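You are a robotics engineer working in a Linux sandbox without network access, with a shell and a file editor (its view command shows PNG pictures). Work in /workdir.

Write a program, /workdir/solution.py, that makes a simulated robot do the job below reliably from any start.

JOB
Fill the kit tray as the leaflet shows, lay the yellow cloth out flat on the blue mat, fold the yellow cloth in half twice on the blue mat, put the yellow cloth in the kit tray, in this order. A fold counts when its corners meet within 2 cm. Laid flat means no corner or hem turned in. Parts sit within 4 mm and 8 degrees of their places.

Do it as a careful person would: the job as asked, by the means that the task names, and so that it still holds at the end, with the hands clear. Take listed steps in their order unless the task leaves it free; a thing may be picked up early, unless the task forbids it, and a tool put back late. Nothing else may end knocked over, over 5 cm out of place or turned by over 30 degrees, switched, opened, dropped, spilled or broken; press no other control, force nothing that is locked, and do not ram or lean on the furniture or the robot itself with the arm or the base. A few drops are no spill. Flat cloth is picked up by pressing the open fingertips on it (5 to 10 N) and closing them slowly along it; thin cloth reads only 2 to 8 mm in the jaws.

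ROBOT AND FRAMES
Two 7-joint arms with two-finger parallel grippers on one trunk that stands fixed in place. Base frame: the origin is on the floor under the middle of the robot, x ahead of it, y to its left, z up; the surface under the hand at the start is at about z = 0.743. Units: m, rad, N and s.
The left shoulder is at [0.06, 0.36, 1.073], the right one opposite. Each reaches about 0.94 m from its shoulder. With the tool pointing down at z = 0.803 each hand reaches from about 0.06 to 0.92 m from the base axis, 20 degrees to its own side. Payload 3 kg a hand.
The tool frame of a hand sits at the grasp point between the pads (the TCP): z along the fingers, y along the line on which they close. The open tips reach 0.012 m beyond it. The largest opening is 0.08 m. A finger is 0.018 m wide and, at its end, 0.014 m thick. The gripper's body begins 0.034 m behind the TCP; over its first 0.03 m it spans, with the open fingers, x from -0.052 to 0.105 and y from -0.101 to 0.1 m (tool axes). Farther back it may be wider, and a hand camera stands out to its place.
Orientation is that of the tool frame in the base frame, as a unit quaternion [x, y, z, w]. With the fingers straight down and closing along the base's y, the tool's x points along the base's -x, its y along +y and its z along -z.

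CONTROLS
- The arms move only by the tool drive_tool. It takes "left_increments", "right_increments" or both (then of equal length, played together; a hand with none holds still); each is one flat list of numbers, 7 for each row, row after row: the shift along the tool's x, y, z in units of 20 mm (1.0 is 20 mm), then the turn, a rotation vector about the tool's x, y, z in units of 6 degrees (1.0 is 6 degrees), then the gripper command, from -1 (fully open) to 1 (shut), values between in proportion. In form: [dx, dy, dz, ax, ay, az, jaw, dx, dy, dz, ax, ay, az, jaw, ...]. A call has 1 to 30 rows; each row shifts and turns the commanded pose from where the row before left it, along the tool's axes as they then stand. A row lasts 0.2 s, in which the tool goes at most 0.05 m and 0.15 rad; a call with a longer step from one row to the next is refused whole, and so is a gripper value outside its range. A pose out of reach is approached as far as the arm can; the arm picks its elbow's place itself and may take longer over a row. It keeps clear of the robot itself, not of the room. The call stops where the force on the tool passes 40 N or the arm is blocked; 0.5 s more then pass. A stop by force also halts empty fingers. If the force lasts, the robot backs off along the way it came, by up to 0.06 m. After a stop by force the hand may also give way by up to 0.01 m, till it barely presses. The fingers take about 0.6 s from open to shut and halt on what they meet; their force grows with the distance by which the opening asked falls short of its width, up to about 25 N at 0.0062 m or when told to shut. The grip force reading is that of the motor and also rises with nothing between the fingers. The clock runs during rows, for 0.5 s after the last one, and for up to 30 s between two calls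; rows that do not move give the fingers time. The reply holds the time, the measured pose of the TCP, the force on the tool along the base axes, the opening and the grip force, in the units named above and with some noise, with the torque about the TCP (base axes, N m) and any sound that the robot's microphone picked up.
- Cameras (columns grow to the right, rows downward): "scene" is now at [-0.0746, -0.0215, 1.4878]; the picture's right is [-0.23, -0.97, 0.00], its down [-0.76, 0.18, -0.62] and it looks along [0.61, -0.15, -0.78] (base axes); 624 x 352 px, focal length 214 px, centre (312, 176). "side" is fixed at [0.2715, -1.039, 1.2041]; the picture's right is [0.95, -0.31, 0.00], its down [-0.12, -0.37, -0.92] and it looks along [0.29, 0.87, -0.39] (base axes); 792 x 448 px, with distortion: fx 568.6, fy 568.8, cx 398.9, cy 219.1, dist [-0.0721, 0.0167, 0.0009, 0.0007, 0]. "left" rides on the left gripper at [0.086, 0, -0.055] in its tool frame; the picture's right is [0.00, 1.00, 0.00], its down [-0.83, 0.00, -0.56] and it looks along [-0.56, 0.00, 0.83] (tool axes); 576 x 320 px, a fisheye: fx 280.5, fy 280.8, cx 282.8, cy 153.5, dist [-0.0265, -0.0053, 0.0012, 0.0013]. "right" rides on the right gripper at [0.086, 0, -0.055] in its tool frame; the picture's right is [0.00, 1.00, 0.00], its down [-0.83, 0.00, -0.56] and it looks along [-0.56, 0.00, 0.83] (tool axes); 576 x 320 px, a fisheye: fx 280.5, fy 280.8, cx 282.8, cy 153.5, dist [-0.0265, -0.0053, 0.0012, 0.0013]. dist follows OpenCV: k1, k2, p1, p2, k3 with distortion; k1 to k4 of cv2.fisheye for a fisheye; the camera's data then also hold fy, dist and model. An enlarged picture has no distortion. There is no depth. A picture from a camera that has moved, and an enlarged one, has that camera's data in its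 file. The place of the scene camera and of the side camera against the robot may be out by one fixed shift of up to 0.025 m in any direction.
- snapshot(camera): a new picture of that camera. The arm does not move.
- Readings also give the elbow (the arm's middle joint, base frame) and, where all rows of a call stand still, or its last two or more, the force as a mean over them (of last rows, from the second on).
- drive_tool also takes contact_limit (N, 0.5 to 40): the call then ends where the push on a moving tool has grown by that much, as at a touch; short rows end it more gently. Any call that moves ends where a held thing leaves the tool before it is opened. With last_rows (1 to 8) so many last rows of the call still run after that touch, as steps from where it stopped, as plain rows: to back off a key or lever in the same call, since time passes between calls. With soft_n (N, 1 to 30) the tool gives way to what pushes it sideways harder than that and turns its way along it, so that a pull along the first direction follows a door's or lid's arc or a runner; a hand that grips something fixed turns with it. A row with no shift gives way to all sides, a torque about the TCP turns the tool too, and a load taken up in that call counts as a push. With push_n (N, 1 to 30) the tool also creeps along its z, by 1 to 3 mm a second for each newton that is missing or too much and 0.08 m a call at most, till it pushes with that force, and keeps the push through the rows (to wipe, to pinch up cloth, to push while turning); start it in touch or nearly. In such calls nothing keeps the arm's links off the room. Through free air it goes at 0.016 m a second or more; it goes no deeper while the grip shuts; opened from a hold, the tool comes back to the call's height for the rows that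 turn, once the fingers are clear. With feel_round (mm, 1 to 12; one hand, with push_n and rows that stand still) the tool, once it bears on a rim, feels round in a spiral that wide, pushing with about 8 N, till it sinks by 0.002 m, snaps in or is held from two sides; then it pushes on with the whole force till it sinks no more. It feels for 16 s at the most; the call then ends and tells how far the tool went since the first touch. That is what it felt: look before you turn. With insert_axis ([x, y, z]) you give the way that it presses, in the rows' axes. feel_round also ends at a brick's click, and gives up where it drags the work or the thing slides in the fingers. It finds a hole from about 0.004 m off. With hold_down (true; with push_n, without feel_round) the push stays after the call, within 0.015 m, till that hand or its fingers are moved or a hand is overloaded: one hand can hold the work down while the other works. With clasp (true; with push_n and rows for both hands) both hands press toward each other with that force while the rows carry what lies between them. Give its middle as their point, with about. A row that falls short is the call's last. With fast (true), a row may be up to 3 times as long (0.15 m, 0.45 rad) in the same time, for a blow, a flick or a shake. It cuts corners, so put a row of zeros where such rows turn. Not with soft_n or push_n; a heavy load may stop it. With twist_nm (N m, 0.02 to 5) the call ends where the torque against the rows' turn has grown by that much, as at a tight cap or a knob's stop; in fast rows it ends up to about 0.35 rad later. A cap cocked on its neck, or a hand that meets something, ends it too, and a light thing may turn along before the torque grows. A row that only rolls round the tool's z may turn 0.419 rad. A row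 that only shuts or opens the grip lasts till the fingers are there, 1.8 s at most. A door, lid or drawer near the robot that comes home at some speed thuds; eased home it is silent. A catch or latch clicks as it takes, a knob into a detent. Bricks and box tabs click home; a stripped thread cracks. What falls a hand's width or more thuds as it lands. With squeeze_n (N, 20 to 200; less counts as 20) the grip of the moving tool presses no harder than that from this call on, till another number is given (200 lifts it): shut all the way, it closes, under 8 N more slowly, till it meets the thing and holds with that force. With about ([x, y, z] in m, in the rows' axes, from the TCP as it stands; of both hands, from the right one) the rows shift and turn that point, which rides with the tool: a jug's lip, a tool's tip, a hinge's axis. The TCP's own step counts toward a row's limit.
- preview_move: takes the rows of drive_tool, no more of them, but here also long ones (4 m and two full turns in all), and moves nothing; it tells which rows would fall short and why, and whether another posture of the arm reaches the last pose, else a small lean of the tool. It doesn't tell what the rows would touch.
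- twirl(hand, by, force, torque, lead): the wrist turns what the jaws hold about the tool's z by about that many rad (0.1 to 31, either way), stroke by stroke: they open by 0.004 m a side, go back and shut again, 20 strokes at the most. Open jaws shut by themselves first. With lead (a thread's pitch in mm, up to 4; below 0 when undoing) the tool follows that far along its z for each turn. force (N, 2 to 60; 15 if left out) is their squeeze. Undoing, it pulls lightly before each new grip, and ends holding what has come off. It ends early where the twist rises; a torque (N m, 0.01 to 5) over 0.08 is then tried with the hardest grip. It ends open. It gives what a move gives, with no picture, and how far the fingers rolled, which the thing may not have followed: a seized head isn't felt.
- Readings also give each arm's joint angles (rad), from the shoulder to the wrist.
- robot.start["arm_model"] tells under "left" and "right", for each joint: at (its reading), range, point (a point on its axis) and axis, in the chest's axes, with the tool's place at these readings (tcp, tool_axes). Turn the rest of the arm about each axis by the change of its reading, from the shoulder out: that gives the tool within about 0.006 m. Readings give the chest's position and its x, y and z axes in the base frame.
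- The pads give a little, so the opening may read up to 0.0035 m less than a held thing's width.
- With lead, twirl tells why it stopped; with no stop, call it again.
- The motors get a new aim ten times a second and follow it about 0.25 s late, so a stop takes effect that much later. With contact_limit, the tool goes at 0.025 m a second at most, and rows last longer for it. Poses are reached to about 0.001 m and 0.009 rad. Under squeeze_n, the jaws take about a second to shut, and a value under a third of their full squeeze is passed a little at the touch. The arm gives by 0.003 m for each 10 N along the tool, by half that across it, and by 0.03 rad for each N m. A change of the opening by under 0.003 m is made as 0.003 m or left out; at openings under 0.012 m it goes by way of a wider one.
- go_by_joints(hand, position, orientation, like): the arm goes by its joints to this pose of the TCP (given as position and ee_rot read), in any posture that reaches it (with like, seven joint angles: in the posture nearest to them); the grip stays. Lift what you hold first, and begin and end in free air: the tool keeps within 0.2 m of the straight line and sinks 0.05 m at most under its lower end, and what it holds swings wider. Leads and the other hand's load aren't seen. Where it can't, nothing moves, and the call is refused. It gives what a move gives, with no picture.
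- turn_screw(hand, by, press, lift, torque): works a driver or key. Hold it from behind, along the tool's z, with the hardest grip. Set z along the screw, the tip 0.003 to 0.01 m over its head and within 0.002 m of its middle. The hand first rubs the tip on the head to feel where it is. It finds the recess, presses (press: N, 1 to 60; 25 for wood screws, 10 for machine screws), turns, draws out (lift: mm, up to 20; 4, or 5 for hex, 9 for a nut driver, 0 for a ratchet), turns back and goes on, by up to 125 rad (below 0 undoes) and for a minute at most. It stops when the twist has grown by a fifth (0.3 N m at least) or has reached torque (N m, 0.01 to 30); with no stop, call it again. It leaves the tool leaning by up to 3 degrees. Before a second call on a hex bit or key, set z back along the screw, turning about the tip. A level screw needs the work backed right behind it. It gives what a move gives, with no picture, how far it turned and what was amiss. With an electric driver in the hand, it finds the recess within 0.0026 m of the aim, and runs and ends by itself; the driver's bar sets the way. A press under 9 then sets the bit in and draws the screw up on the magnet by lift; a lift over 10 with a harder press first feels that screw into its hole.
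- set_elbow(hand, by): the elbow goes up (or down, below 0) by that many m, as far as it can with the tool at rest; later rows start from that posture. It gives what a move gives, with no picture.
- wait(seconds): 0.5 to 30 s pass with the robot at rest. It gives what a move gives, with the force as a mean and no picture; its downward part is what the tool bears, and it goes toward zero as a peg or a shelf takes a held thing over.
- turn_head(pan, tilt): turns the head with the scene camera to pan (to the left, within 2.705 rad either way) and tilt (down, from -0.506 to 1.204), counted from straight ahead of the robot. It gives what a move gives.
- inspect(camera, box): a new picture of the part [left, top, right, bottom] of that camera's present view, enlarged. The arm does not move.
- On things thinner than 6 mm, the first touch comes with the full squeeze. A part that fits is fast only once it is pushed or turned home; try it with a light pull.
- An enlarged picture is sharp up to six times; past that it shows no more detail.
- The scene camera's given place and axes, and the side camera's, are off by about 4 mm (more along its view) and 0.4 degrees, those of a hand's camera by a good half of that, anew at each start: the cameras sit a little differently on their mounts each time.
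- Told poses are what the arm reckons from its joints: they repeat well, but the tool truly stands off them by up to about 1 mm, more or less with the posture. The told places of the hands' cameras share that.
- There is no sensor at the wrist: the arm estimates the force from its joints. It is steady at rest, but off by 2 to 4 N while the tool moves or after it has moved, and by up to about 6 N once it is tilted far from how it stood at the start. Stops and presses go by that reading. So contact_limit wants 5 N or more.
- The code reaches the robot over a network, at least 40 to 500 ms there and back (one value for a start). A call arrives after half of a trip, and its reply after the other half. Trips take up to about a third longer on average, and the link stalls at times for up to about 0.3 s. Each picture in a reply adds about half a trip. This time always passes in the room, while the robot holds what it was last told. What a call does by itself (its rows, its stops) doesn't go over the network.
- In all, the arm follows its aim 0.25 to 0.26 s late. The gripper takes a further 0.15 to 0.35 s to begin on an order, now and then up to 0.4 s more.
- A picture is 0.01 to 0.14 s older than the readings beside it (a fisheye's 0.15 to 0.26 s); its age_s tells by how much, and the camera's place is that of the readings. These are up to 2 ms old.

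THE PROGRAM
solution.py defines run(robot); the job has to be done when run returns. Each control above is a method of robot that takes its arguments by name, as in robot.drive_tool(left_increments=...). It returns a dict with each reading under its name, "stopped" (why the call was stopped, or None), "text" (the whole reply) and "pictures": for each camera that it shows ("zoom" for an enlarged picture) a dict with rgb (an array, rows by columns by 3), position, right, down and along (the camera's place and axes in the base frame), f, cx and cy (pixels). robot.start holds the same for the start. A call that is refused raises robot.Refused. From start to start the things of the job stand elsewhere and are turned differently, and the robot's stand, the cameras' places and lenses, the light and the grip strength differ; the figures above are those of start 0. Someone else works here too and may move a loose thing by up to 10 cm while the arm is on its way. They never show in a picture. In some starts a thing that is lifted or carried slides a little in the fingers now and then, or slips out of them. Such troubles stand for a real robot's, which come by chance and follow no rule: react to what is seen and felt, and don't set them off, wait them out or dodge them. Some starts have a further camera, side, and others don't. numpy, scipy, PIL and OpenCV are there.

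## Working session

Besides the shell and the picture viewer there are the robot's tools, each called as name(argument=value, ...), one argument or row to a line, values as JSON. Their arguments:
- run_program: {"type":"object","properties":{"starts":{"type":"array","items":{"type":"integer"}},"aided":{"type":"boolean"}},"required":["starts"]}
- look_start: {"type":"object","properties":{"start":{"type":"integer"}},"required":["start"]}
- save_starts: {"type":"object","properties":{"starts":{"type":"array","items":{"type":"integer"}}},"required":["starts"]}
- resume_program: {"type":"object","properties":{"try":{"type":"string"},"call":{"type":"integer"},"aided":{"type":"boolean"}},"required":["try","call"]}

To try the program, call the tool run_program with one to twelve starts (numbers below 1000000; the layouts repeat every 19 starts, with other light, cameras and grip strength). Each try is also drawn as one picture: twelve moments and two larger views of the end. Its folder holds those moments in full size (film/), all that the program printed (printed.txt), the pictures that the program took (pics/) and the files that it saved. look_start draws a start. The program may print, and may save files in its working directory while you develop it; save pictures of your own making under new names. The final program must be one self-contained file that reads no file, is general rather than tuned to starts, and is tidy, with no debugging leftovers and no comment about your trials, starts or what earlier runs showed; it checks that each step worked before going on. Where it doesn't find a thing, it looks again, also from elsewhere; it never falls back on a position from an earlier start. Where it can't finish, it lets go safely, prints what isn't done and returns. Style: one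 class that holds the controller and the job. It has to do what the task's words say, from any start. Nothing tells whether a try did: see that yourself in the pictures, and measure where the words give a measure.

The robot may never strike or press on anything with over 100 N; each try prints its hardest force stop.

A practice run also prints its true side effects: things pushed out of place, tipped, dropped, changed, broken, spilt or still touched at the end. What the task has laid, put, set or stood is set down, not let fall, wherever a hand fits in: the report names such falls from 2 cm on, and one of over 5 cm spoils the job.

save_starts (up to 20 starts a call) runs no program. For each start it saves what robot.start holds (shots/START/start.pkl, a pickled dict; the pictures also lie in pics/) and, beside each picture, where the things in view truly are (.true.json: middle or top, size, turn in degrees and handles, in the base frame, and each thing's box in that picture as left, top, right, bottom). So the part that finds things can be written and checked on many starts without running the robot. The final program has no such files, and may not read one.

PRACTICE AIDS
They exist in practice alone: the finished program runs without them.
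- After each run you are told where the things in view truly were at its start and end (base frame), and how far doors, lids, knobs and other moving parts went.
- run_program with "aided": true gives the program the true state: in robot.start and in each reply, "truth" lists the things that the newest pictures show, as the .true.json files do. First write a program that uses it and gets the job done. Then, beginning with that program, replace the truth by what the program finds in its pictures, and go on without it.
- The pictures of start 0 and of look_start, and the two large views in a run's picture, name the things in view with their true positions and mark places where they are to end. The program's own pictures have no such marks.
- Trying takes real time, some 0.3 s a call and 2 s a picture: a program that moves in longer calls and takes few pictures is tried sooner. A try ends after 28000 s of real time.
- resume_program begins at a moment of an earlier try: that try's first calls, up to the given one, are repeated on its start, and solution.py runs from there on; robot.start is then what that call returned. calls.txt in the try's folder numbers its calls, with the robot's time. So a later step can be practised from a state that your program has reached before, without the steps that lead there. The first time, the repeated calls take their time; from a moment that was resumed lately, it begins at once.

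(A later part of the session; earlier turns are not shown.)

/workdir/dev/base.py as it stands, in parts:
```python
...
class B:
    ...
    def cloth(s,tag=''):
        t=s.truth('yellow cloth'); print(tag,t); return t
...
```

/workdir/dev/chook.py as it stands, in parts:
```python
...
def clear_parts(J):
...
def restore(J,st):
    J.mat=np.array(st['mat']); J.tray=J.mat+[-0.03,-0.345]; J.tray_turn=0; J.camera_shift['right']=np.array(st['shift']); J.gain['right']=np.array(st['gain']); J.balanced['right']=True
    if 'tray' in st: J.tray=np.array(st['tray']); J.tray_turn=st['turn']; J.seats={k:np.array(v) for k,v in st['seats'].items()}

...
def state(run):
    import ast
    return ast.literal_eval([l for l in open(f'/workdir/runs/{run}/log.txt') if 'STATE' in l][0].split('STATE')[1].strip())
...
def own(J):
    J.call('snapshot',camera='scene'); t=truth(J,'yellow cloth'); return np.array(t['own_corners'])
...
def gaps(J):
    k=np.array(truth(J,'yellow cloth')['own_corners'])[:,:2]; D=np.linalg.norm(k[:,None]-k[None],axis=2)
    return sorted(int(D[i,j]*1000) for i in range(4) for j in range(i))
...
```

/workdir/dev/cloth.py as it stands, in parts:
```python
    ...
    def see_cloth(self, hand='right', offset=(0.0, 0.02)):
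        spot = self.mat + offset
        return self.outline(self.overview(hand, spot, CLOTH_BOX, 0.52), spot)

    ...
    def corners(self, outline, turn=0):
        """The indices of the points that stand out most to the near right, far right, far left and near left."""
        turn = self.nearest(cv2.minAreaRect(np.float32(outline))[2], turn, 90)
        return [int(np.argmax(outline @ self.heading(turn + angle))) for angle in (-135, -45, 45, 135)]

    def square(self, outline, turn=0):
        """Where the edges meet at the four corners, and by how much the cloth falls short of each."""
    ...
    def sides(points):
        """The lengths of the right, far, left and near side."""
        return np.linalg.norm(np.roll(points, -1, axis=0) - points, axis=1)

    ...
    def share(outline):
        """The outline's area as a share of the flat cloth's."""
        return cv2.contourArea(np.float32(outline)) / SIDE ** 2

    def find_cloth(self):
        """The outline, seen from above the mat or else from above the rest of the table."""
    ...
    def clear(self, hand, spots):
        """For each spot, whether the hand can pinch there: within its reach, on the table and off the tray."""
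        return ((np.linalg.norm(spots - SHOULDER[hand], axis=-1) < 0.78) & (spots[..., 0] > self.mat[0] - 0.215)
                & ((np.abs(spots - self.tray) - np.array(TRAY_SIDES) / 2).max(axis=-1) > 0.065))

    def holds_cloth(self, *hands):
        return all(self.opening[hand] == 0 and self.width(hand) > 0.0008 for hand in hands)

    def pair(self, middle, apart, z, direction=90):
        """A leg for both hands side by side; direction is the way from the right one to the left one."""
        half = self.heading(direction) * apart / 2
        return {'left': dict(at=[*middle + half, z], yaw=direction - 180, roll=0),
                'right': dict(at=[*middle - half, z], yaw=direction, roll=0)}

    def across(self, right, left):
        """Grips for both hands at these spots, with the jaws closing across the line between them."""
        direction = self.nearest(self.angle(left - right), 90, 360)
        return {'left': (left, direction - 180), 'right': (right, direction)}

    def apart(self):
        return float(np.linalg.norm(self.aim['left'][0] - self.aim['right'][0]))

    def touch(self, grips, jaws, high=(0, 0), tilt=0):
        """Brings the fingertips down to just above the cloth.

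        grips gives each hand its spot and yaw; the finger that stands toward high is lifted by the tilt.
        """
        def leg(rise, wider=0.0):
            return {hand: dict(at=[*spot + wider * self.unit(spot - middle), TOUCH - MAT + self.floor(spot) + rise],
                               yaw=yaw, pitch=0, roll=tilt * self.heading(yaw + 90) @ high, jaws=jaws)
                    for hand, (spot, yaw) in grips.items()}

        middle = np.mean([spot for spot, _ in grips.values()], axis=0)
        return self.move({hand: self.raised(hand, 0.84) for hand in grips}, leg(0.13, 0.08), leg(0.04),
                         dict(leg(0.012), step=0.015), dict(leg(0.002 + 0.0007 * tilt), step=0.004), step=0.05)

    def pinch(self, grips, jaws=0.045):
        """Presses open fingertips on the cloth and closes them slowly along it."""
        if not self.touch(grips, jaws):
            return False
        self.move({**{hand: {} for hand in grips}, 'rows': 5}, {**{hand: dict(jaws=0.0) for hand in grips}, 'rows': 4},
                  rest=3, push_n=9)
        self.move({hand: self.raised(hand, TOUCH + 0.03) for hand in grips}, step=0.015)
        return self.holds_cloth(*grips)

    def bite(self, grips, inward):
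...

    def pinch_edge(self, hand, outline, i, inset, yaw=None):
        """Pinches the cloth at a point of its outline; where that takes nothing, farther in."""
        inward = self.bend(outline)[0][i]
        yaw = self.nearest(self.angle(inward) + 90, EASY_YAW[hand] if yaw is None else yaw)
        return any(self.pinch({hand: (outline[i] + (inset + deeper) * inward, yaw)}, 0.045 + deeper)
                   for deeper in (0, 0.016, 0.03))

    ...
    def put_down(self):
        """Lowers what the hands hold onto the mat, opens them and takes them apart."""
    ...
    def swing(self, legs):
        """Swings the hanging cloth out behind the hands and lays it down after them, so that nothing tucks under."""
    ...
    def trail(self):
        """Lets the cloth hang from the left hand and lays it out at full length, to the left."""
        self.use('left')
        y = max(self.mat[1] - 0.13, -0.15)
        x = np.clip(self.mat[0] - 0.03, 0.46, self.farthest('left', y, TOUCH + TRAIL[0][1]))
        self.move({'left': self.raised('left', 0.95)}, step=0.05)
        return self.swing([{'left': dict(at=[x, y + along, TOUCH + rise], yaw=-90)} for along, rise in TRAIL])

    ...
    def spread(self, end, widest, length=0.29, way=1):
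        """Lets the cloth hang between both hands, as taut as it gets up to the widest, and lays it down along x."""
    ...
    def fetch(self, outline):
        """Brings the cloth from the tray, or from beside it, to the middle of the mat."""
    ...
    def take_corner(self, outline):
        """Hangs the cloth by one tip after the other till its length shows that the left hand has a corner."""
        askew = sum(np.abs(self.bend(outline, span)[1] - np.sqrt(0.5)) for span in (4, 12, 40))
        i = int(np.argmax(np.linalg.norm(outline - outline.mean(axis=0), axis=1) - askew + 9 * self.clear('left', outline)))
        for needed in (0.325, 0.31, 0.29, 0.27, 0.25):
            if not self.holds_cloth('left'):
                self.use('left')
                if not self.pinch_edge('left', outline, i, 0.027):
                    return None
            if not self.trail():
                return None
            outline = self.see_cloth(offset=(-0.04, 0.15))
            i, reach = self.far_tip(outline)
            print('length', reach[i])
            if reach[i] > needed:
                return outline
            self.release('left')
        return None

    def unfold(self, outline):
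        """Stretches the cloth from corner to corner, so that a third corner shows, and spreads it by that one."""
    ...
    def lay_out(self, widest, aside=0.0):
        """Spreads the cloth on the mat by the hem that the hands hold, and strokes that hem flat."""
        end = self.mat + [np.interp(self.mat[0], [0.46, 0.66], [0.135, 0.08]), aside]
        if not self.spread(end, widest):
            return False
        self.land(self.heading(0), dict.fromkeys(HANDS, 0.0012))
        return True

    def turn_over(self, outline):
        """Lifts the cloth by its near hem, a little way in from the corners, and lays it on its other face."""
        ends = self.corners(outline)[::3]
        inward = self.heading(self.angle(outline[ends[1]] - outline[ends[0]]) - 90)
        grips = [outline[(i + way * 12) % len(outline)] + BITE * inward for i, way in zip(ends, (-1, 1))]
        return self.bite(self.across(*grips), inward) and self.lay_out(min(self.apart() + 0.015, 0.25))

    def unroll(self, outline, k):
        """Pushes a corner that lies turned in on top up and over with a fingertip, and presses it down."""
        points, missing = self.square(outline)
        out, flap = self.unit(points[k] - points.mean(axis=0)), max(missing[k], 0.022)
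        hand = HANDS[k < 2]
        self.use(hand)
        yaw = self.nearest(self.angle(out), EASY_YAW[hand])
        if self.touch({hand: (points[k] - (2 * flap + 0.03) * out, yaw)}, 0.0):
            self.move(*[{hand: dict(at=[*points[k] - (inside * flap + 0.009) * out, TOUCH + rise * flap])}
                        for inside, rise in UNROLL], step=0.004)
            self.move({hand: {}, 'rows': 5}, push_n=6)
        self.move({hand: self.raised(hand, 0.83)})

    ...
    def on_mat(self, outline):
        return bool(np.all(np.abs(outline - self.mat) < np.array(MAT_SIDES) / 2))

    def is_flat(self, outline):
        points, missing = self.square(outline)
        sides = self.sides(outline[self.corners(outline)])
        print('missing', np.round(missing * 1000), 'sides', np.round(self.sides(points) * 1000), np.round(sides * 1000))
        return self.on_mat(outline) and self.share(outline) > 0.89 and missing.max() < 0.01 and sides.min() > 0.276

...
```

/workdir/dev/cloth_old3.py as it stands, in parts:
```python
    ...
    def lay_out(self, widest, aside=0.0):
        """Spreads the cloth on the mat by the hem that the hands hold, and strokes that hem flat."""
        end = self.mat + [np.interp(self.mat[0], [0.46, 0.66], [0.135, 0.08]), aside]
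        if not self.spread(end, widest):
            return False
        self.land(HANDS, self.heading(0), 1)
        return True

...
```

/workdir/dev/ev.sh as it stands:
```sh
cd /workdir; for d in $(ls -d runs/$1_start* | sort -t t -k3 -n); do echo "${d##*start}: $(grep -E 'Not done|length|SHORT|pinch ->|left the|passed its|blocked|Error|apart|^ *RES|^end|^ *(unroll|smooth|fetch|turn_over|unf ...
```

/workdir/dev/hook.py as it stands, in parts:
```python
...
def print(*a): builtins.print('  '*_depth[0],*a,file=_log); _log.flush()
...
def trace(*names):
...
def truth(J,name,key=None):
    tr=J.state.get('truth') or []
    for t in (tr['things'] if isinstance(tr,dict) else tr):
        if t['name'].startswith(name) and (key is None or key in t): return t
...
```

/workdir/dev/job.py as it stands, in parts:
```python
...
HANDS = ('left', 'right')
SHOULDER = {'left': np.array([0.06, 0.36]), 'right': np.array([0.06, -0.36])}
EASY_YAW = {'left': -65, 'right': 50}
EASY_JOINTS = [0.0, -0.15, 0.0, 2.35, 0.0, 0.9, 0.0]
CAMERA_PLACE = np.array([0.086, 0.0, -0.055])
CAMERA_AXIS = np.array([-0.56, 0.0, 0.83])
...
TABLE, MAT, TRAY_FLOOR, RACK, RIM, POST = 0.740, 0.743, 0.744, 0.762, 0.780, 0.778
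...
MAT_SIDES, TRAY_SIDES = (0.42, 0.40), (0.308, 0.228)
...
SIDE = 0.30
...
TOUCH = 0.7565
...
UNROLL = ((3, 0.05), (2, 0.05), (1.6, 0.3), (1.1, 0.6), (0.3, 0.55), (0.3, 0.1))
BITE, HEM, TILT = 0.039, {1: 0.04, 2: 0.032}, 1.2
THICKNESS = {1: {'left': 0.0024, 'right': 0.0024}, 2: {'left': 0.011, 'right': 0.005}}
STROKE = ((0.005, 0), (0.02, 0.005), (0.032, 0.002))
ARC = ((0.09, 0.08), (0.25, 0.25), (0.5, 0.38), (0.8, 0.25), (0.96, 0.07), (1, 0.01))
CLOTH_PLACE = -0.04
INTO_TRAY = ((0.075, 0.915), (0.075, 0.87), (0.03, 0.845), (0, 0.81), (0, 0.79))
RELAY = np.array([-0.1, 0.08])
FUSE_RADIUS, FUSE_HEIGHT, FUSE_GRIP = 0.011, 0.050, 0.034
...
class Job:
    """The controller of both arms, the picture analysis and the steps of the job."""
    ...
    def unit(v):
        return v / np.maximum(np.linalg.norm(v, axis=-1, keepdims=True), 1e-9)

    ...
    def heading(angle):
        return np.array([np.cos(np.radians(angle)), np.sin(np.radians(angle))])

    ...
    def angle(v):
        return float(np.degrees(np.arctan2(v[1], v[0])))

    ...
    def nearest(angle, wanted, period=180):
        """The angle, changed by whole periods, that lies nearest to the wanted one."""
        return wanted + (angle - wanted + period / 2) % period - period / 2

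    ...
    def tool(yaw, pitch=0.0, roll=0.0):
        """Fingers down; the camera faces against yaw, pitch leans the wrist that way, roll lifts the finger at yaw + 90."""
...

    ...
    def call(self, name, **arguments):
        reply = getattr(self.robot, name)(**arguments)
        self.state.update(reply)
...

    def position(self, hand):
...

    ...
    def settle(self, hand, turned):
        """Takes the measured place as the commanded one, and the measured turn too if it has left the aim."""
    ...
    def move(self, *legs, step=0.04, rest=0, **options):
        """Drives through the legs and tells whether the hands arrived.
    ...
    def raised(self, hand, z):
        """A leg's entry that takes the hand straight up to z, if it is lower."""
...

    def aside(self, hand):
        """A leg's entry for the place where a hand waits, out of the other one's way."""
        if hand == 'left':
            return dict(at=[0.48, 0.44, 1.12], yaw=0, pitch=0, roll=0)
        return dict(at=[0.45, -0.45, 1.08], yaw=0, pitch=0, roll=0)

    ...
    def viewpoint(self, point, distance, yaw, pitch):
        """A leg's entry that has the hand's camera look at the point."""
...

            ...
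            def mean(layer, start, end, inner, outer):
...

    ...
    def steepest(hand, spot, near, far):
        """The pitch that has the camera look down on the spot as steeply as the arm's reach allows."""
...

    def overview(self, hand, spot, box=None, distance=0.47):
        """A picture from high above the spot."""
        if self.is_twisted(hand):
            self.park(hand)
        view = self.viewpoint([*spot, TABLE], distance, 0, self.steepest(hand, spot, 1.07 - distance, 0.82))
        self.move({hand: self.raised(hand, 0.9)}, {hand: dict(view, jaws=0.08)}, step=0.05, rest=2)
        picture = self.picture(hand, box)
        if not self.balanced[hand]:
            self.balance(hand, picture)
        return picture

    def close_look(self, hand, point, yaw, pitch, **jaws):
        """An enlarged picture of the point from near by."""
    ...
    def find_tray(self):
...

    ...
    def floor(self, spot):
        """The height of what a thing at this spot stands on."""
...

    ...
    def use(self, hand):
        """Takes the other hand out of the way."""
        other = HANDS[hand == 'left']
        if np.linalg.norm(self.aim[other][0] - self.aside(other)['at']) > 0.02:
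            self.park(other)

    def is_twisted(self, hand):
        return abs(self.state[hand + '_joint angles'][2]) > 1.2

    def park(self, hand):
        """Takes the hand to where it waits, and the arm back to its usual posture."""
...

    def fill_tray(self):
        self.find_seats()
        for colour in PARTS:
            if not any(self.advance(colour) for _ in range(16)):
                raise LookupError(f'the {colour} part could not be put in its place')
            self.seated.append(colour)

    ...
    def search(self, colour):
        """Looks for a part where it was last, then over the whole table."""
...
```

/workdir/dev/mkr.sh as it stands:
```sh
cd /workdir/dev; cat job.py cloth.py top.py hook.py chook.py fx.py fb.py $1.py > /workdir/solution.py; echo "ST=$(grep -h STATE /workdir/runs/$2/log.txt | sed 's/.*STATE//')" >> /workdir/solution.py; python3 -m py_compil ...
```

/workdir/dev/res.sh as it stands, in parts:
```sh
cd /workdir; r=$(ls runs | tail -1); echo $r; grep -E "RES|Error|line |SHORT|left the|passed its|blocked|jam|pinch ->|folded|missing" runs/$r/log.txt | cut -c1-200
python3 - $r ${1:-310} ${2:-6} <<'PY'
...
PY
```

```bash
cd /workdir; for s in 21 30 33; do grep -h STATE runs/048_start$s/log.txt | cut -c1-70; grep -B2 -A1 "passed its" runs/048_start$s/log.txt | grep -E "passed|VIEW" | cut -c1-260 | head -8; done; python3 - <<'EOF'
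import pickle,numpy as np
for s,v in ((21,5),(21,6),(30,7),(30,11),(30,16),(33,17),(33,22),(20,13),(20,18),(22,8),(26,7),(34,5)):
    d=pickle.load(open(f'/workdir/runs/048_start{s}/o{v:02d}.pkl','rb')); k=np.array(d['truth']['own_corners']); k=k[np.argsort(k[:,0])]
    print(s,v,np.round(d['mat'],3),'near hem from edge',np.round((k[:2,0]-d['mat'][0]+0.21)*1000),'far',np.round(d['outline'][:,0].max(),3))
EOF
```

```text
 STATE {'mat': [0.5114802122116089, -0.023632556200027466], 'shift': [
     ~ 169 {'push_n': 9} stopped in row 8 (right hand): the force on the tool passed its limit at 40 l[0.4227, 0.0905, 0.756] F[0.8, -1.4, 1.1] w0.0262 r[0.4212, -0.1457, 0.7565] F[-0.3, 0.7, 0.6] w0.0494
     VIEW 21 un c=323 area 0.260 (0.33, [144, 250, 109, 38, 251, 149], 0.789) j3 -0.105 0.667
     ~ 325 {'push_n': 9} stopped in row 7 (right hand): the force on the tool passed its limit at 40 r[0.4927, 0.1819, 0.7553] F[-0.1, -0.1, -0.3] w0.0213
     ~ 412 {'push_n': 9} stopped in row 8 (left hand): the force on the tool passed its limit at 40  l[0.4257, 0.0977, 0.7561] F[0.8, -1.9, 1.7] w0.0342 r[0.4114, -0.1327, 0.7562] F[-2.1, -2.4, 7.4] w0.0258
     ~ 420 {'push_n': 9} stopped in row 8 (right hand): the force on the tool passed its limit at 40 l[0.4304, 0.0997, 0.756] F[-0.3, -1.7, 2.5] w0.0255 r[0.4118, -0.1307, 0.7563] F[-1.1, -1.1, 0.3] w0.0262
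 STATE {'mat': [0.5590999722480774, -0.1192999929189682], 'shift': [-0
     ~ 186 {'push_n': 9} stopped in row 8 (right hand): the force on the tool passed its limit at 40 l[0.451, 0.0032, 0.7565] F[-0.3, -0.3, 1.5] w0.026 r[0.4526, -0.2418, 0.7566] F[0.5, 0.0, -1.0] w0.0452
     ~ 214 {'push_n': 9} stopped in row 8 (right hand): the force on the tool passed its limit at 40 l[0.4449, -0.0035, 0.7564] F[-0.2, 0.5, 2.1] w0.024 r[0.4545, -0.2443, 0.7562] F[-1.0, -0.2, -0.9] w0.0388
 STATE {'mat': [0.4721999168395996, -0.11820000410079956], 'shift': [-
     ~ 291 {'push_n': 9} stopped in row 8 (right hand): the force on the tool passed its limit at 40 l[0.378, -0.0058, 0.7561] F[-0.9, -1.4, 0.9] w0.0259 r[0.3901, -0.2136, 0.756] F[0.0, 1.5, 1.5] w0.0248
     ~ 299 {'push_n': 9} stopped in row 8 (right hand): the force on the tool passed its limit at 40 l[0.3798, -0.0045, 0.7564] F[-1.0, -1.0, -0.4] w0.0263 r[0.3993, -0.2392, 0.7562] F[0.8, 0.0, 2.5] w0.0245
     ~ 306 {'push_n': 9} stopped in row 8 (right hand): the force on the tool passed its limit at 40 l[0.3755, -0.0045, 0.7563] F[-1.8, -2.0, 1.4] w0.0256 r[0.3848, -0.2166, 0.7566] F[-0.7, 1.9, 0.8] w0.0421
     ~ 328 {'push_n': 9} stopped in row 8 (right hand): the force on the tool passed its limit at 40 l[0.3793, 0.0024, 0.7563] F[0.6, -2.2, 0.5] w0.0241 r[0.3872, -0.2123, 0.7559] F[-0.7, 0.2, 4.3] w0.0248
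     ~ 350 {'push_n': 9} stopped in row 7 (right hand): the force on the tool passed its limit at 40 l[0.3726, 0.0022, 0.7564] F[-0.4, -2.2, -0.8] w0.0353 r[0.3821, -0.2345, 0.756] F[-0.7, 0.6, 2.6] w0.0446
     ~ 372 {'push_n': 9} stopped in row 9 (right hand): the force on the tool passed its limit at 40 l[0.3773, 0.0042, 0.7564] F[-1.8, -0.8, -1.3] w0.0158 r[0.3859, -0.2125, 0.7561] F[-0.5, 0.6, 3.5] w0.0162
21 5 [ 0.511 -0.024] near hem from edge [103. 107.] far 0.69
21 6 [ 0.511 -0.024] near hem from edge [105. 106.] far 0.69
30 7 [ 0.559 -0.119] near hem from edge [90. 93.] far 0.723
30 11 [ 0.559 -0.119] near hem from edge [79. 94.] far 0.731
30 16 [ 0.559 -0.119] near hem from edge [81. 84.] far 0.709
33 17 [ 0.472 -0.118] near hem from edge [103. 134.] far 0.662
33 22 [ 0.472 -0.118] near hem from edge [ 98. 126.] far 0.659
20 13 [ 0.664 -0.073] near hem from edge [47. 98.] far 0.804
20 18 [ 0.664 -0.073] near hem from edge [27. 51.] far 0.784
22 8 [ 0.609 -0.019] near hem from edge [ 99. 105.] far 0.754
26 7 [ 0.56  -0.166] near hem from edge [ 70. 107.] far 0.704
34 5 [ 0.658 -0.018] near hem from edge [78. 95.] far 0.789
```

```bash
cd /workdir; python3 - <<'EOF'
import glob,re,pickle,numpy as np
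rows=[]
for d in sorted(glob.glob('runs/048_start*')):
    w=None; v=None
    for l in open(d+'/log.txt'):
        m=re.search(r'pinch -> True \[([0-9.]+)\]',l)
        if m: w=float(m.group(1))
        m=re.search(r'VIEW (\d+)',l)
        if m: v=int(m.group(1))
        m=re.search(r'^ *~ .*push_n.* l\[([-0-9., ]+)\]',l)
        m=re.search(r'length ([0-9.]+)',l)
        if m:
            o=pickle.load(open(f'{d}/o{v:02d}.pkl','rb')); k=np.array(o['truth']['own_corners']); k=k[np.argsort(-k[:,1])]
            yend=max(o['mat'][1]-0.13,-0.15)+0.56
            rows.append((w,float(m.group(1)),d[-2:],v,np.round((yend-k[:,1])*1000).astype(int).tolist()))
for r in sorted(rows): print('%.4f %.3f'%r[:2],*r[2:],end=' | ')
EOF
```

```text
0.0012 0.374 32 4 [24, 193, 245, 362] | 0.0015 0.294 20 25 [-14, 175, 249, 254] | 0.0016 0.131 30 13 [47, 106, 130, 133] | 0.0017 0.245 35 15 [-16, 170, 184, 229] | 0.0017 0.271 35 3 [68, 102, 270, 271] | 0.0017 0.360 35 21 [5, 174, 203, 356] | 0.0018 0.285 19 8 [0, 194, 230, 263] | 0.0018 0.335 33 4 [-10, 146, 220, 339] | 0.0018 0.352 33 10 [6, 126, 224, 348] | 0.0018 0.465 19 3 [173, 238, 312, 434] | 0.0019 0.195 20 30 [-7, 1, 157, 175] | 0.0019 0.242 26 23 [-18, -5, 209, 226] | 0.0019 0.284 21 13 [-2, 9, 221, 287] | 0.0019 0.289 21 21 [48, 63, 195, 282] | 0.0019 0.307 26 4 [65, 166, 253, 307] | 0.0019 0.312 20 21 [-8, 157, 232, 279] | 0.0019 0.327 20 7 [14, 124, 206, 329] | 0.0019 0.332 20 3 [10, 142, 213, 332] | 0.0019 0.334 21 26 [-11, 191, 202, 330] | 0.0019 0.341 20 11 [11, 185, 219, 333] | 0.0019 0.371 36 5 [-7, 173, 272, 365] | 0.0020 0.233 35 16 [-18, 54, 208, 221] | 0.0020 0.283 30 30 [3, 135, 236, 259] | 0.0020 0.292 30 26 [-11, 55, 204, 285] | 0.0020 0.293 28 7 [10, 94, 244, 296] | 0.0020 0.325 28 4 [-8, 93, 225, 322] | 0.0020 0.329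 28 8 [-7, 113, 259, 315] | 0.0020 0.331 35 24 [-30, 192, 211, 327] | 0.0020 0.332 35 18 [-7, 156, 188, 334] | 0.0020 0.340 22 28 [-7, 134, 177, 350] | 0.0021 0.293 19 14 [1, 117, 238, 281] | 0.0021 0.303 19 21 [-5, 85, 200, 295] | 0.0022 0.186 20 29 [-24, 71, 163, 187] | 0.0022 0.213 26 22 [48, 48, 214, 215] | 0.0022 0.223 26 3 [43, 81, 213, 217] | 0.0022 0.262 36 3 [83, 94, 185, 263] | 0.0022 0.280 36 4 [4, 200, 223, 236] | 0.0022 0.284 26 16 [13, 57, 237, 275] | 0.0022 0.310 20 20 [1, 93, 197, 285] | 0.0022 0.312 36 10 [-2, 185, 213, 312] | 0.0022 0.315 33 15 [10, 169, 248, 317] | 0.0022 0.316 26 24 [-12, 145, 234, 313] | 0.0022 0.318 20 6 [-5, 109, 211, 312] | 0.0022 0.326 22 25 [-6, 204, 254, 324] | 0.0022 0.347 26 5 [0, 166, 223, 349] | 0.0022 0.365 33 7 [-17, 153, 210, 369] | 0.0023 0.222 21 25 [24, 91, 129, 223] | 0.0023 0.222 21 20 [49, 151, 222, 234] | 0.0023 0.236 21 32 [-1, 16, 152, 227] | 0.0023 0.259 19 25 [-30, 16, 174, 260] | 0.0023 0.273 21 34 [0, 120, 203, 256] | 0.0023 0.279 19 20 [14, 63, 216, 282] | 0.0023 0.283 19 19 [14, 104, 229, 273] | 0.0023 0.287 21 31 [-3, 154, 221, 273] | 0.0023 0.298 21 17 [2, 114, 260, 264] | 0.0023 0.307 19 13 [0, 112, 234, 304] | 0.0023 0.318 19 27 [-10, 158, 248, 318] | 0.0023 0.320 21 14 [-1, 133, 226, 318] | 0.0023 0.342 21 3 [-6, 185, 232, 346] | 0.0024 0.213 28 14 [-3, -1, 188, 189] | 0.0024 0.233 32 3 [29, 86, 224, 233] | 0.0024 0.259 35 17 [6, 59, 129, 256] | 0.0024 0.269 28 3 [-14, 114, 222, 274] | 0.0024 0.269 35 10 [-1, 198, 238, 238] | 0.0024 0.291 30 27 [6, 173, 231, 299] | 0.0024 0.314 35 28 [-2, 173, 197, 315] | 0.0024 0.316 30 14 [27, 168, 209, 318] | 0.0024 0.321 35 27 [4, 176, 202, 312] | 0.0024 0.324 35 4 [5, 101, 235, 326] | 0.0024 0.342 30 5 [0, 184, 232, 333] | 0.0025 0.208 22 4 [-9, -1, 171, 207] | 0.0025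 0.250 19 6 [-19, 10, 238, 239] | 0.0025 0.263 22 22 [12, 75, 258, 263] | 0.0025 0.279 19 24 [-8, 21, 228, 249] | 0.0025 0.284 19 9 [-10, 70, 153, 286] | 0.0025 0.296 33 14 [12, 192, 206, 292] | 0.0025 0.302 22 17 [-3, 94, 98, 312] | 0.0025 0.314 22 6 [4, 155, 186, 318] | 0.0025 0.321 22 16 [3, 94, 116, 317] | 0.0026 0.203 26 18 [43, 66, 181, 196] | 0.0026 0.213 26 17 [-18, -8, 95, 201] | 0.0026 0.292 20 24 [38, 129, 199, 282] | 0.0026 0.307 20 31 [0, 145, 186, 288] | 0.0027 0.228 28 13 [41, 111, 208, 233] | 0.0027 0.248 21 19 [-6, 2, 127, 204] | 0.0027 0.270 21 18 [-14, 161, 216, 271] | 0.0027 0.312 35 7 [-11, 204, 215, 296] | 0.0028 0.226 22 24 [85, 96, 217, 232] | 0.0028 0.227 22 18 [3, 157, 202, 228] | 0.0028 0.236 30 31 [9, 46, 161, 203] | 0.0028 0.240 30 33 [10, 48, 232, 234] | 0.0028 0.246 30 25 [9, 11, 165, 226] | 0.0028 0.298 19 7 [34, 99, 137, 292] | 0.0028 0.326 34 3 [-3, 167, 240, 326] | 0.0030 0.133 26 14 [13, 14, 18, 33] | 0.0030 0.154 21 33 [17, 20, 133, 146] | 0.0030 0.251 26 15 [12, 42, 235, 248] | 0.0030 0.275 19 18 [-16, 113, 189, 261] | 0.0030 0.276 21 24 [-26, 99, 141, 269] | 0.0030 0.279 19 26 [-7, 161, 222, 274] | 0.0030 0.295 36 9 [0, 162, 205, 278] | 0.0031 0.223 35 11 [11, 40, 183, 232] | 0.0031 0.249 28 12 [6, 131, 138, 207] | 0.0031 0.254 28 23 [-16, 47, 165, 245] | 0.0031 0.260 35 14 [2, 11, 211, 225] | 0.0031 0.267 35 8 [0, 214, 228, 244] | 0.0032 0.194 33 13 [31, 46, 143, 183] | 0.0032 0.217 30 34 [-13, 4, 166, 192] | 0.0032 0.225 30 4 [4, 40, 108, 230] | 0.0032 0.274 33 3 [0, 95, 136, 270] | 0.0033 0.264 20 10 [-14, 126, 206, 260] | 0.0033 0.304 20 26 [12, 119, 154, 294] | 0.0034 0.275 35 9 [3, 183, 196, 265] | 0.0034 0.279 28 11 [-16, 82, 213, 283] | 0.0034 0.333 22 31 [14, 179, 210, 334] | 0.0036 0.346 33 30 [-5, 158, 166, 350] | 0.0037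 0.322 36 8 [4, 140, 146, 316] | 0.0037 0.348 36 13 [2, 147, 181, 340] | 0.0039 0.230 22 3 [2, 38, 109, 234] | 0.0039 0.236 22 23 [33, 41, 230, 231] | 0.0039 0.267 19 12 [7, 40, 223, 262] | 0.0040 0.206 30 32 [27, 83, 188, 191] | 0.0040 0.215 30 3 [-38, 65, 156, 212] | 0.0050 0.211 22 5 [8, 61, 81, 213] | 0.0104 0.298 22 19 [-25, 194, 231, 300] | 
```

```bash
cd /workdir/dev; cp cloth.py cloth_old4.py; cp job.py job_old4.py; python3 - <<'EOF'
import re
s=open('job.py').read()
def rep(a,b,c=1):
    global s
    assert s.count(a)>=1,a
    s=s.replace(a,b)
rep("EASY_JOINTS = [0.0, -0.15, 0.0, 2.35, 0.0, 0.9, 0.0]\n","")
rep("""BITE, HEM, TILT = 0.039, {1: 0.04, 2: 0.032}, 1.2
THICKNESS = {1: {'left': 0.0024, 'right': 0.0024}, 2: {'left': 0.011, 'right': 0.005}}
""","""BITE, TILT, LAYER = 0.039, 1.2, 0.0012
""")
rep("ARC = ((0.09, 0.08), (0.25, 0.25), (0.5, 0.38), (0.8, 0.25), (0.96, 0.07), (1, 0.01))\n",
    "DRAPE = ((0.18, 0.165), (0.18, 0.138), (0.11, 0.103), (0.05, 0.058), (0.015, 0.023), (0, 0.008))\nSTRIP_TURN = -30\n")
rep("INTO_TRAY = ((0.075, 0.915), (0.075, 0.87), (0.03, 0.845), (0, 0.81), (0, 0.79))\n","")
rep('''    def aside(self, hand):''','''    def travel(self, hand, wish):
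        """Takes the hand up and through free air by its joints, which also gives the arm its usual posture."""
        if self.aim[hand][0][2] < 0.89 or self.opening[hand] != wish.get('jaws', self.opening[hand]):
            self.move({hand: dict(self.raised(hand, 0.9), jaws=wish.get('jaws', self.opening[hand]))}, step=0.05)
        way = np.radians(self.angle(np.subtract(wish['at'][:2], SHOULDER[hand])))
        inward = 1 if hand == 'right' else -1
        like = [inward * way, 0, 0, 2.2, 0, 0.8, inward * (way - np.radians(wish['yaw']))]
        try:
            self.call('go_by_joints', hand=hand, position=[float(value) for value in wish['at']],
                      orientation=self.tool(wish['yaw'], wish['pitch']).as_quat().tolist(), like=np.array(like).tolist())
        except self.robot.Refused:
            self.move({hand: wish}, step=0.05, rest=2)
        else:
            self.settle(hand, True)

    def aside(self, hand):''')
rep('''        if self.is_twisted(hand):
            self.park(hand)
        view = self.viewpoint([*spot, TABLE], distance, 0, self.steepest(hand, spot, 1.07 - distance, 0.82))
        self.move({hand: self.raised(hand, 0.9)}, {hand: dict(view, jaws=0.08)}, step=0.05, rest=2)
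''','''        view = self.viewpoint([*spot, TABLE], distance, 0, self.steepest(hand, spot, 1.07 - distance, 0.82))
        self.travel(hand, dict(view, jaws=0.08))
        self.move({hand: view})
''')
a=s.index("    def is_twisted"); b=s.index("    def fill_tray")
s=s[:a]+s[b:]
rep("            self.park(other)\n","            self.travel(other, self.aside(other))\n")
open('job.py','w').write(s)

s=open('cloth.py').read()
a=s.index("    def holds_cloth"); b=s.index("    def pinch_edge")
s=s[:a]+'''    def holds_cloth(self, *hands):
        return all(self.opening[hand] == 0 and 0.0008 < self.width(hand) < 0.014 for hand in hands)

    def pair(self, middle, apart, z, direction=90):
        """A leg for both hands side by side; direction is the way from the right one to the left one."""
        half = self.heading(direction) * apart / 2
        reversed_ = self.heading(self.aim['right'][1][0]) @ (self.aim['left'][0] - self.aim['right'][0])[:2] < 0
        return {'left': dict(at=[*middle + half, z], yaw=direction - 180, roll=0),
                'right': dict(at=[*middle - half, z], yaw=direction - 180 * reversed_, roll=0)}

    def across(self, right, left):
        """Grips for both hands at these spots, with the jaws closing across the line between them."""
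        direction = self.nearest(self.angle(left - right), 90, 360)
        return {'left': (left, direction - 180), 'right': (right, direction - 180 * (direction > 150))}

    def apart(self):
        return float(np.linalg.norm(self.aim['left'][0] - self.aim['right'][0]))

    def touch(self, grips, jaws, high=(0, 0), pitch=0):
        """Brings the fingertips down to just above the cloth.

        grips gives each hand its spot and yaw; the finger that stands toward high is lifted a little.
        """
        def leg(rise, least=0.0):
            return {hand: dict(at=[*spot + max(least - half, 0) * self.unit(spot - middle),
                                   TOUCH - MAT + self.floor(spot) + rise + 0.00015 * pitch],
                               yaw=yaw, pitch=pitch, roll=TILT * self.heading(yaw + 90) @ high, jaws=jaws)
                    for hand, (spot, yaw) in grips.items()}

        spots = np.array([spot for spot, _ in grips.values()])
        middle, half = spots.mean(axis=0), np.linalg.norm(spots[0] - spots[-1]) / 2
        for hand, wish in leg(0.15, 0.15).items():
            if abs(self.state[hand + '_joint angles'][2]) > 0.65:
                self.travel(hand, wish)
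        return self.move({hand: self.raised(hand, 0.84) for hand in grips}, leg(0.13, 0.15), leg(0.04),
                         dict(leg(0.012), step=0.015), dict(leg(0.0025), step=0.004), step=0.05)

    def secure(self, hands, thickest):
        """Eases and shuts jaws again that have jammed on the cloth, and tells whether all the hands hold it."""
        for _ in range(2):
            jammed = [hand for hand in hands if self.width(hand) > thickest]
            if jammed:
                print('jam', [self.width(hand) for hand in hands])
                self.move({hand: self.raised(hand, TOUCH + 0.002) for hand in jammed})
                self.move({hand: dict(jaws=self.width(hand) + 0.004) for hand in jammed})
                self.move({hand: dict(jaws=0.0) for hand in jammed})
        return self.holds_cloth(*hands)

    def pinch(self, grips, jaws=0.045, force=9, pitch=0):
        """Presses open fingertips on the cloth and closes them slowly along it."""
        if not self.touch(grips, jaws, pitch=pitch):
            return False
        self.move({**{hand: {} for hand in grips}, 'rows': 5},
                  {**{hand: dict(jaws=0.0) for hand in grips}, 'rows': round(jaws / 0.01)}, rest=5, push_n=force)
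        self.secure(grips, 0.006)
        self.move({hand: self.raised(hand, TOUCH + 0.03) for hand in grips}, step=0.015)
        return self.holds_cloth(*grips)

    def bite(self, grips, inward, thickest=0.0046):
        """Holds the cloth down with one finger at each spot and pushes its edge up against that one with the other."""
        jaws = BITE + 0.013
        if not self.touch({hand: (spot - inward * jaws / 2, yaw) for hand, (spot, yaw) in grips.items()}, jaws, inward):
            return False

        def leg(rows, behind, opening):
            return {**{hand: dict(at=[*spot - behind * jaws * inward, self.aim[hand][0][2]], jaws=opening * jaws)
                       for hand, (spot, _) in grips.items()}, 'rows': rows}

        self.move(leg(5, 0.5, 1), leg(2, 0.5, 0.67), leg(4, 0.2, 0), leg(2, 0.05, 0), rest=5, push_n=8)
        return self.secure(grips, thickest)

    def land(self, hands, forward, layers, jaws=0.05):
        """Opens the jaws and strokes the upright edge forward and down with the rear finger of each hand."""
        spots = {hand: self.aim[hand][0][:2] for hand in hands}

        def leg(ahead, rise, **opening):
            return {hand: dict(at=[*spot + ahead * forward, TOUCH + layers * LAYER + rise], **opening)
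                    for hand, spot in spots.items()}

        self.move(leg(0, 0.003), dict(leg(0, 0.003, jaws=jaws), rows=1), dict(leg(0, 0.003), rows=3), leg(0.005, 0),
                  *[leg(jaws / 2 + ahead, rise) for ahead, rise in STROKE], step=0.005)
        self.move({**{hand: {} for hand in spots}, 'rows': 6}, push_n=5)
        self.move({hand: self.raised(hand, 0.9) for hand in spots}, step=0.03)

'''+s[b:]
rep("""        y = max(self.mat[1] - 0.13, -0.15)
""","""        y = max(self.mat[1] - 0.15, -0.17)
""")
rep("""        self.move({'left': self.raised('left', 0.95)}, step=0.05)
        return self.swing(""","""        self.move({'left': self.raised('left', 0.95)}, step=0.05)
        return self.swing(""")
rep("for needed in (0.325, 0.31, 0.29, 0.27, 0.25):","for needed in (0.31, 0.305, 0.3, 0.29, 0.27):")
rep("outline = self.see_cloth(offset=(-0.04, 0.15))","outline = self.see_cloth(offset=(self.position('left')[0], 0.06) - self.mat)")
rep("self.land(self.heading(0), dict.fromkeys(HANDS, 0.0012))","self.land(HANDS, self.heading(0), 1)")
rep("[0.135, 0.08]","[0.14, 0.08]")
a=s.index("    def turn_over"); b=s.index("    def unroll")
s=s[:a]+'''    def hem_grips(self, outline, side):
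        """Grips a little way in from the ends of the right (0), left (2) or near (3) side, and the way into the cloth."""
        ends = np.roll(self.corners(outline), -side)[:2]
        inward = self.heading(self.angle(outline[ends[1]] - outline[ends[0]]) + 90)
        spots = [outline[(i + way * 12) % len(outline)] + BITE * inward for i, way in zip(ends, (1, -1))]
        return self.across(*spots[::1 if side == 2 else -1]), inward

    def best_hem(self, outline):
        """The side that is most like a whole hem with both its corners, and within reach; None if there is none."""
        scores = {}
        for side, bonus in ((3, 0.015), (0, 0.005), (2, -0.01)):
            first, last = np.roll(self.corners(outline), -side)[:2]
            edge = np.roll(outline, -first, axis=0)[:(last - first) % len(outline) + 1] - outline[first]
            length, bow = np.linalg.norm(edge[-1]), np.abs(edge @ self.heading(self.angle(edge[-1]) + 90)).max()
            grips = self.hem_grips(outline, side)[0]
            if (0.22 < length < 0.33 and bow < 0.035 and 45 < grips['left'][1] + 180 < 200
                    and all(self.clear(hand, spot) for hand, (spot, _) in grips.items())):
                scores[side] = min(length, 0.28) - 0.5 * bow + bonus
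        print('hems', {k: round(v, 3) for k, v in scores.items()})
        return max(scores, key=scores.get) if scores and self.share(outline) > 0.57 else None

    def turn_over(self, outline, side):
        """Lifts the cloth by a hem and spreads it again."""
        return self.bite(*self.hem_grips(outline, side)) and self.lay_out(min(self.apart() + 0.015, 0.25))

'''+s[b:]
a=s.index("    def is_flat")
s=s[:a]+'''    def flatness(self, outline):
        """The least of the cloth's sides and diagonals, as a share of what it should be; 0 if a part is turned in."""
        points = outline[self.corners(outline)]
        missing = self.square(outline)[1]
        diagonals = np.linalg.norm(points[:2] - points[2:], axis=1)
        print('missing', np.round(missing * 1000), 'sides', np.round(self.sides(points) * 1000), np.round(diagonals * 1000))
        if not self.on_mat(outline) or self.share(outline) < 0.89 or missing.max() >= 0.01:
            return 0.0
        return min(self.sides(points).min(), diagonals.min() / np.sqrt(2)) / SIDE

    def lay_flat(self):
        """Works on the cloth till it lies flat on the mat, and gives its outline."""
        tried, turns = set(), 0
        for _ in range(60):
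            outline = self.find_cloth()
            flatness, (points, missing) = self.flatness(outline), self.square(outline)
            nearly = self.on_mat(outline) and self.share(outline) > 0.85 and self.sides(points).min() > 0.266
            to_do = [('corner', k) for k in range(4) if missing[k] >= 0.01]
            if len([k for _, k in to_do if k in (1, 2)]) == 0:
                to_do += [('hem', -1), ('hem', 1)]
            to_do = [step for step in to_do if nearly and step not in tried]
            if flatness > (0.945 if to_do else 0.92):
                return outline
            if to_do:
                tried.add(to_do[0])
                (self.unroll if to_do[0][0] == 'corner' else self.smooth)(outline, to_do[0][1])
                continue
            tried.clear()
            side = self.best_hem(outline)
            if side is not None and turns < (6 if nearly else 3):
                turns += 1
                self.turn_over(outline, side)
            elif self.clear('left', outline).mean() > 0.25:
                turns = 0
                self.unfold(outline)
            else:
                self.fetch(outline)
            self.put_down()
        raise LookupError('the cloth could not be laid flat')

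    # ------------------------------------------------------------------ folding and stowing

    def is_folded(self, outline, folds):
        """Whether the outline is that of the cloth after so many folds with corners that meet."""
        width, length = sorted(cv2.minAreaRect(np.float32(outline))[1])
        full = self.share(outline) * SIDE ** 2 / (width * length)
        print('folded', folds, round(width, 4), round(length, 4), round(full, 3), np.round(self.square(outline, STRIP_TURN)[1] * 1000), np.round(self.sides(self.square(outline, STRIP_TURN)[0]) * 1000))
        return 0.135 < width < 0.162 and full > 0.88 and (0.275 < length < 0.312 if folds == 1 else length < 0.165)

    def drape(self, hands, end, forward, turn, layers, jaws=0.05):
        """Lifts the cloth by its fold till it hangs free, turns it, and draws it down so that it trails behind."""
        start = {hand: (self.aim[hand][0][:2], self.aim[hand][1][0]) for hand in hands}
        middle = np.mean([spot for spot, _ in start.values()], axis=0)

        def leg(place, rise, share=1.0):
            return {hand: dict(at=[*place + np.linalg.norm(spot - middle) * self.heading(
                self.angle(spot - middle) + share * turn), TOUCH + rise], yaw=yaw + share * turn, roll=0)
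                for hand, (spot, yaw) in start.items()}

        first, top = end - DRAPE[0][0] * forward, DRAPE[0][1]
        self.move(*[leg(middle + share * (first - middle), top, share) for share in np.linspace(0, 1, 4)], step=0.03, rest=2)
        self.debug('up')
        if self.holds_cloth(*hands):
            self.move(*[leg(end - back * forward, rise) for back, rise in DRAPE[1:]])
            self.debug('down')
            self.land(hands, forward, layers, jaws)

    def first_fold(self, outline):
        """Pinches the flat cloth along its middle line with both hands, so that its halves come to hang face to face."""
        near_right, far_right, far_left, near_left = self.square(outline)[0]
        right, left = (near_right + far_right) / 2, (near_left + far_left) / 2
        along, forward = self.unit(left - right), self.heading(STRIP_TURN + 90)
        if self.pinch(self.across(right + 0.03 * along, left - 0.03 * along), 0.05):
            end = np.array([np.clip(self.mat[0], 0.49, 0.62), self.mat[1]]) + 0.05 * forward
            self.drape(HANDS, end, forward, STRIP_TURN + 180 - self.angle(along), 2)

    def second_fold(self, outline):
        """Does the same across the strip, with the left hand at its closed side."""
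        near_right, far_right, far_left, near_left = self.square(outline, STRIP_TURN)[0]
        right, left = (near_right + far_right) / 2, (near_left + far_left) / 2
        along = self.heading(self.angle(far_right + far_left - near_right - near_left) + 90)
        spot = (right + left) / 2 + (np.linalg.norm(left - right) / 2 - 0.016) * along
        if self.pinch(self.across(spot - 0.102 * along, spot), 0.07, 11, 10):
            end = np.array([np.clip(self.mat[0] + 0.03, 0.53, 0.62), max(self.mat[1], -0.14)])
            self.drape(HANDS, end, self.heading(STRIP_TURN), STRIP_TURN + 90 - self.angle(along), 4)

    def stow(self, outline):
        """Takes the folded cloth by its last fold and draws it over the rim into the free part of the tray."""
        near_right, far_right, far_left, near_left = self.square(outline, STRIP_TURN)[0]
        ahead = self.angle(far_left - far_right) - 90
        inward, forward = -self.heading(ahead), self.heading(self.tray_turn - 90)
        if self.bite({'right': ((far_right + far_left) / 2 + BITE * inward, ahead + 90)}, inward, 0.009):
            end = self.tray + CLOTH_PLACE * self.heading(self.tray_turn) + 0.028 * forward
            self.drape(['right'], end, forward, self.tray_turn - 90 - ahead, 5, 0.024)

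    def in_tray(self, outline):
        offsets = (outline - self.tray) @ np.stack([self.heading(self.tray_turn), self.heading(self.tray_turn + 90)], 1)
        return bool(np.all(np.abs(offsets - [CLOTH_PLACE, 0]) < 0.108))

    def fold_and_stow(self, outline):
        for folds, fold in enumerate((self.first_fold, self.second_fold), 1):
            fold(outline)
            self.put_down()
            outline = self.find_cloth()
            if not (self.is_folded(outline, folds) and self.on_mat(outline)):
                return False
        self.find_tray()
        self.stow(outline)
        self.put_down()
        outline = self.see_cloth(offset=self.tray - self.mat + [CLOTH_PLACE, 0])
        return outline is not None and self.is_folded(outline, 3) and self.in_tray(outline)

    def pack_cloth(self):
        if not any(self.fold_and_stow(self.lay_flat()) for _ in range(8)):
            raise LookupError('the cloth did not stay folded')
'''
rep("""                & ((np.abs(spots - self.tray) - np.array(TRAY_SIDES) / 2).max(axis=-1) > 0.065))""",
"""                & ((np.abs(spots - self.tray) - np.array(TRAY_SIDES) / 2).max(axis=-1) > 0.06))""")
open('cloth.py','w').write(s)
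EOF
grep -n "park\|is_twisted\|is_flat\|HEM\|slide" job.py cloth.py top.py hook.py chook.py | head -20
cat > fx.py <<'EOF'
def cpic(J,p,tag,yaw=0):
    pic=J.close_look('right',[*p,0.748],yaw,J.steepest('right',p,0.64,0.8),jaws=0.08); t=truth(J,'yellow cloth'); J.nc=getattr(J,'nc',0)+1
    pickle.dump(dict(truth=t,tag=tag,p=p,view=J.nv,pic={**pic,'rgb':np.uint8(np.clip(pic['rgb'],0,255))}),open(f'c{J.nc:02d}.pkl','wb'))
def _dbg(J,tag):
    k=own(J); hs=[h for h in HANDS if J.opening[h]==0 and J.aim[h][0][2]<1.0]; m=np.mean([J.position(h)[:2] for h in hs or HANDS],0)
    print('DBG',tag,[J.width(h) for h in hs],' | '.join('%d %d z%d'%(*(1000*(q[:2]-m)),1000*(q[2]-.744)) for q in k))
Job.debug=_dbg
_bi=Job.bite
def bite(J,grips,*a):
    r=_bi(J,grips,*a); print('pinch ->',r,[J.width(h) for h in grips]); return r
Job.bite=bite
_isf=Job.is_folded
def is_folded(J,o,n):
    r=_isf(J,o,n); g=gaps(J); g=g[:2] if n==1 else g[-1:]; print(f'RES f{n}','T' if r else 'F',g,'c',J.ncall)
    if max(g)<90:
        P=J.square(o,STRIP_TURN if n<3 else -80)[0]
        for p in P[:2 if n==1 else 1]: cpic(J,p,f'f{n}')
    return max(g)<=30
Job.is_folded=is_folded
_lf=Job.lay_flat
def lay_flat(J):
    o=_lf(J); t=truth(J,'yellow cloth'); print('RES flat',t['lies_open'],min(spread(t)[:4]),min(spread(t)[4:]),'t',int(J.state['time']),'c',J.ncall); return o
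Job.lay_flat=lay_flat
EOF
cat > d2.py <<'EOF'
trace('unfold','turn_over','smooth','unroll','first_fold','second_fold','stow','fetch','advance','check_kit')
def dev(J):
    clear_parts(J); J.t0=J.state['time']; print('RES start t',int(J.t0),'c',J.ncall)
    _fl=J.flatness
    def fl(o):
        if J.state['time']>J.t0+CAP and J.share(o)<0.8 or J.state['time']>J.t0+CAP+150: raise LookupError('time')
        return _fl(o)
    J.flatness=fl
    try:
        while True: print('RES done' if J.fold_and_stow(J.lay_flat()) else 'RES redo')
    except LookupError as e: print('Not done',e)
CAP=750
EOF
python3 - <<'EOF'
s=open('/workdir/dev/ev.sh').read().replace("s/^ *(unroll|fetch|smooth|turn_over|unfold|fold) arr","s/^ *(unroll|fetch|smooth|turn_over|unfold|fold) arr")
open('/workdir/dev/ev.sh','w').write(s)
s=open('/workdir/dev/mkr.sh').read().replace(' fb.py',''); open('/workdir/dev/mkr.sh','w').write(s)
EOF
cat > d3.py <<'EOF'
trace('unfold','turn_over','smooth','unroll','first_fold','second_fold','stow','fetch')
def dev(J):
    restore(J,ST); print('RES',J.fold_and_stow(J.lay_flat()))
EOF
sh mkr.sh d3 048_start32
```

```text
(no output)
```

resume_program(
  try="048_start32",
  call=199,
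  aided=true,
)

```text
start 32: the program ran to its end; ended at 552 s after 62 calls; force stops 0; side effects: none; picture: runs/077_start32/film.png
truly, at the start (base frame, m): green service fuse middle [0.515, 0.286, 0.765], turned -145.0 degrees; red service fuse middle [0.492, 0.34, 0.765], turned 35.0 degrees; blue service fuse middle [0.385, 0.276, 0.765], turned 121.0 degrees; yellow service fuse middle [0.453, 0.168, 0.765], turned 53.0 degrees; purple tape roll middle [0.441, 0.429, 0.749], turned -129.0 degrees; yellow cloth middle [0.649, 0.293, 0.757], its own corners [[0.666, 0.39, 0.741], [0.646, 0.3, 0.741], [0.603, 0.157, 0.741], [0.578, 0.321, 0.742]], 26% lying open; blue mat top [0.56, -0.07, 0.743], turned -90.0 degrees; kit tray top [0.49, -0.415, 0.744], turned -90.0 degrees; service kit leaflet middle [0.933, -0.275, 0.873], turned -84.0 degrees; kit tray middle [0.53, -0.415, 0.76], turned -90.0 degrees
truly, at the end (base frame, m): green service fuse middle [0.639, -0.328, 0.769], turned -118.0 degrees; red service fuse middle [0.639, -0.361, 0.769], turned 64.0 degrees; blue service fuse middle [0.64, -0.396, 0.769], turned 129.0 degrees; yellow service fuse middle [0.639, -0.429, 0.769], turned 70.0 degrees; purple tape roll middle [0.639, -0.486, 0.771], turned -102.0 degrees; yellow cloth middle [0.542, -0.056, 0.746], its own corners [[0.448, -0.083, 0.747], [0.439, -0.054, 0.748], [0.45, -0.087, 0.747], [0.453, -0.089, 0.744]], 28% lying open; blue mat top [0.56, -0.07, 0.743], turned -90.0 degrees; kit tray top [0.49, -0.415, 0.744], turned -90.0 degrees; kit tray middle [0.53, -0.415, 0.76], turned -90.0 degrees
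```

```bash
cd /workdir; sed -i 's/RES|Error/RES|DBG|hems|Error/' dev/res.sh; sh dev/res.sh 320 5
```

```text
077_start32
 missing [ 4. -2.  7.  4.] sides [291. 278. 284. 287.] [402. 404.]
 missing [ 4. -0.  6.  2.] sides [292. 280. 288. 293.] [407. 408.]
 missing [4. 2. 6. 3.] sides [290. 292. 286. 290.] [410. 409.]
 RES flat 1.0 292 414 t 460 c 24
   pinch -> True [0.0019, 0.0019]
   DBG up [0.0019, 0.0019] -131 63 z33 | -128 70 z33 | 131 -61 z32 | 125 -68 z32
   DBG down [0.0019, 0.0019] -193 -39 z0 | -192 -35 z0 | 63 -185 z0 | 60 -188 z2
 folded 1 0.1525 0.2977 0.963 [1. 3. 2. 3.] [294. 150. 294. 149.]
 RES f1 T [3, 4] c 40
   pinch -> True [0.0029, 0.0026]
   DBG up [0.0029, 0.0026] -53 -66 z51 | -43 -47 z28 | -46 -73 z51 | -37 -74 z50
   DBG down [0.0029, 0.0029] -143 -11 z2 | -148 13 z3 | -137 -19 z4 | -134 -21 z0
 folded 2 0.1527 0.1695 0.908 [18.  3.  4.  4.] [172. 147. 147. 154.]
 RES f2 F [37] c 60
 RES False
```

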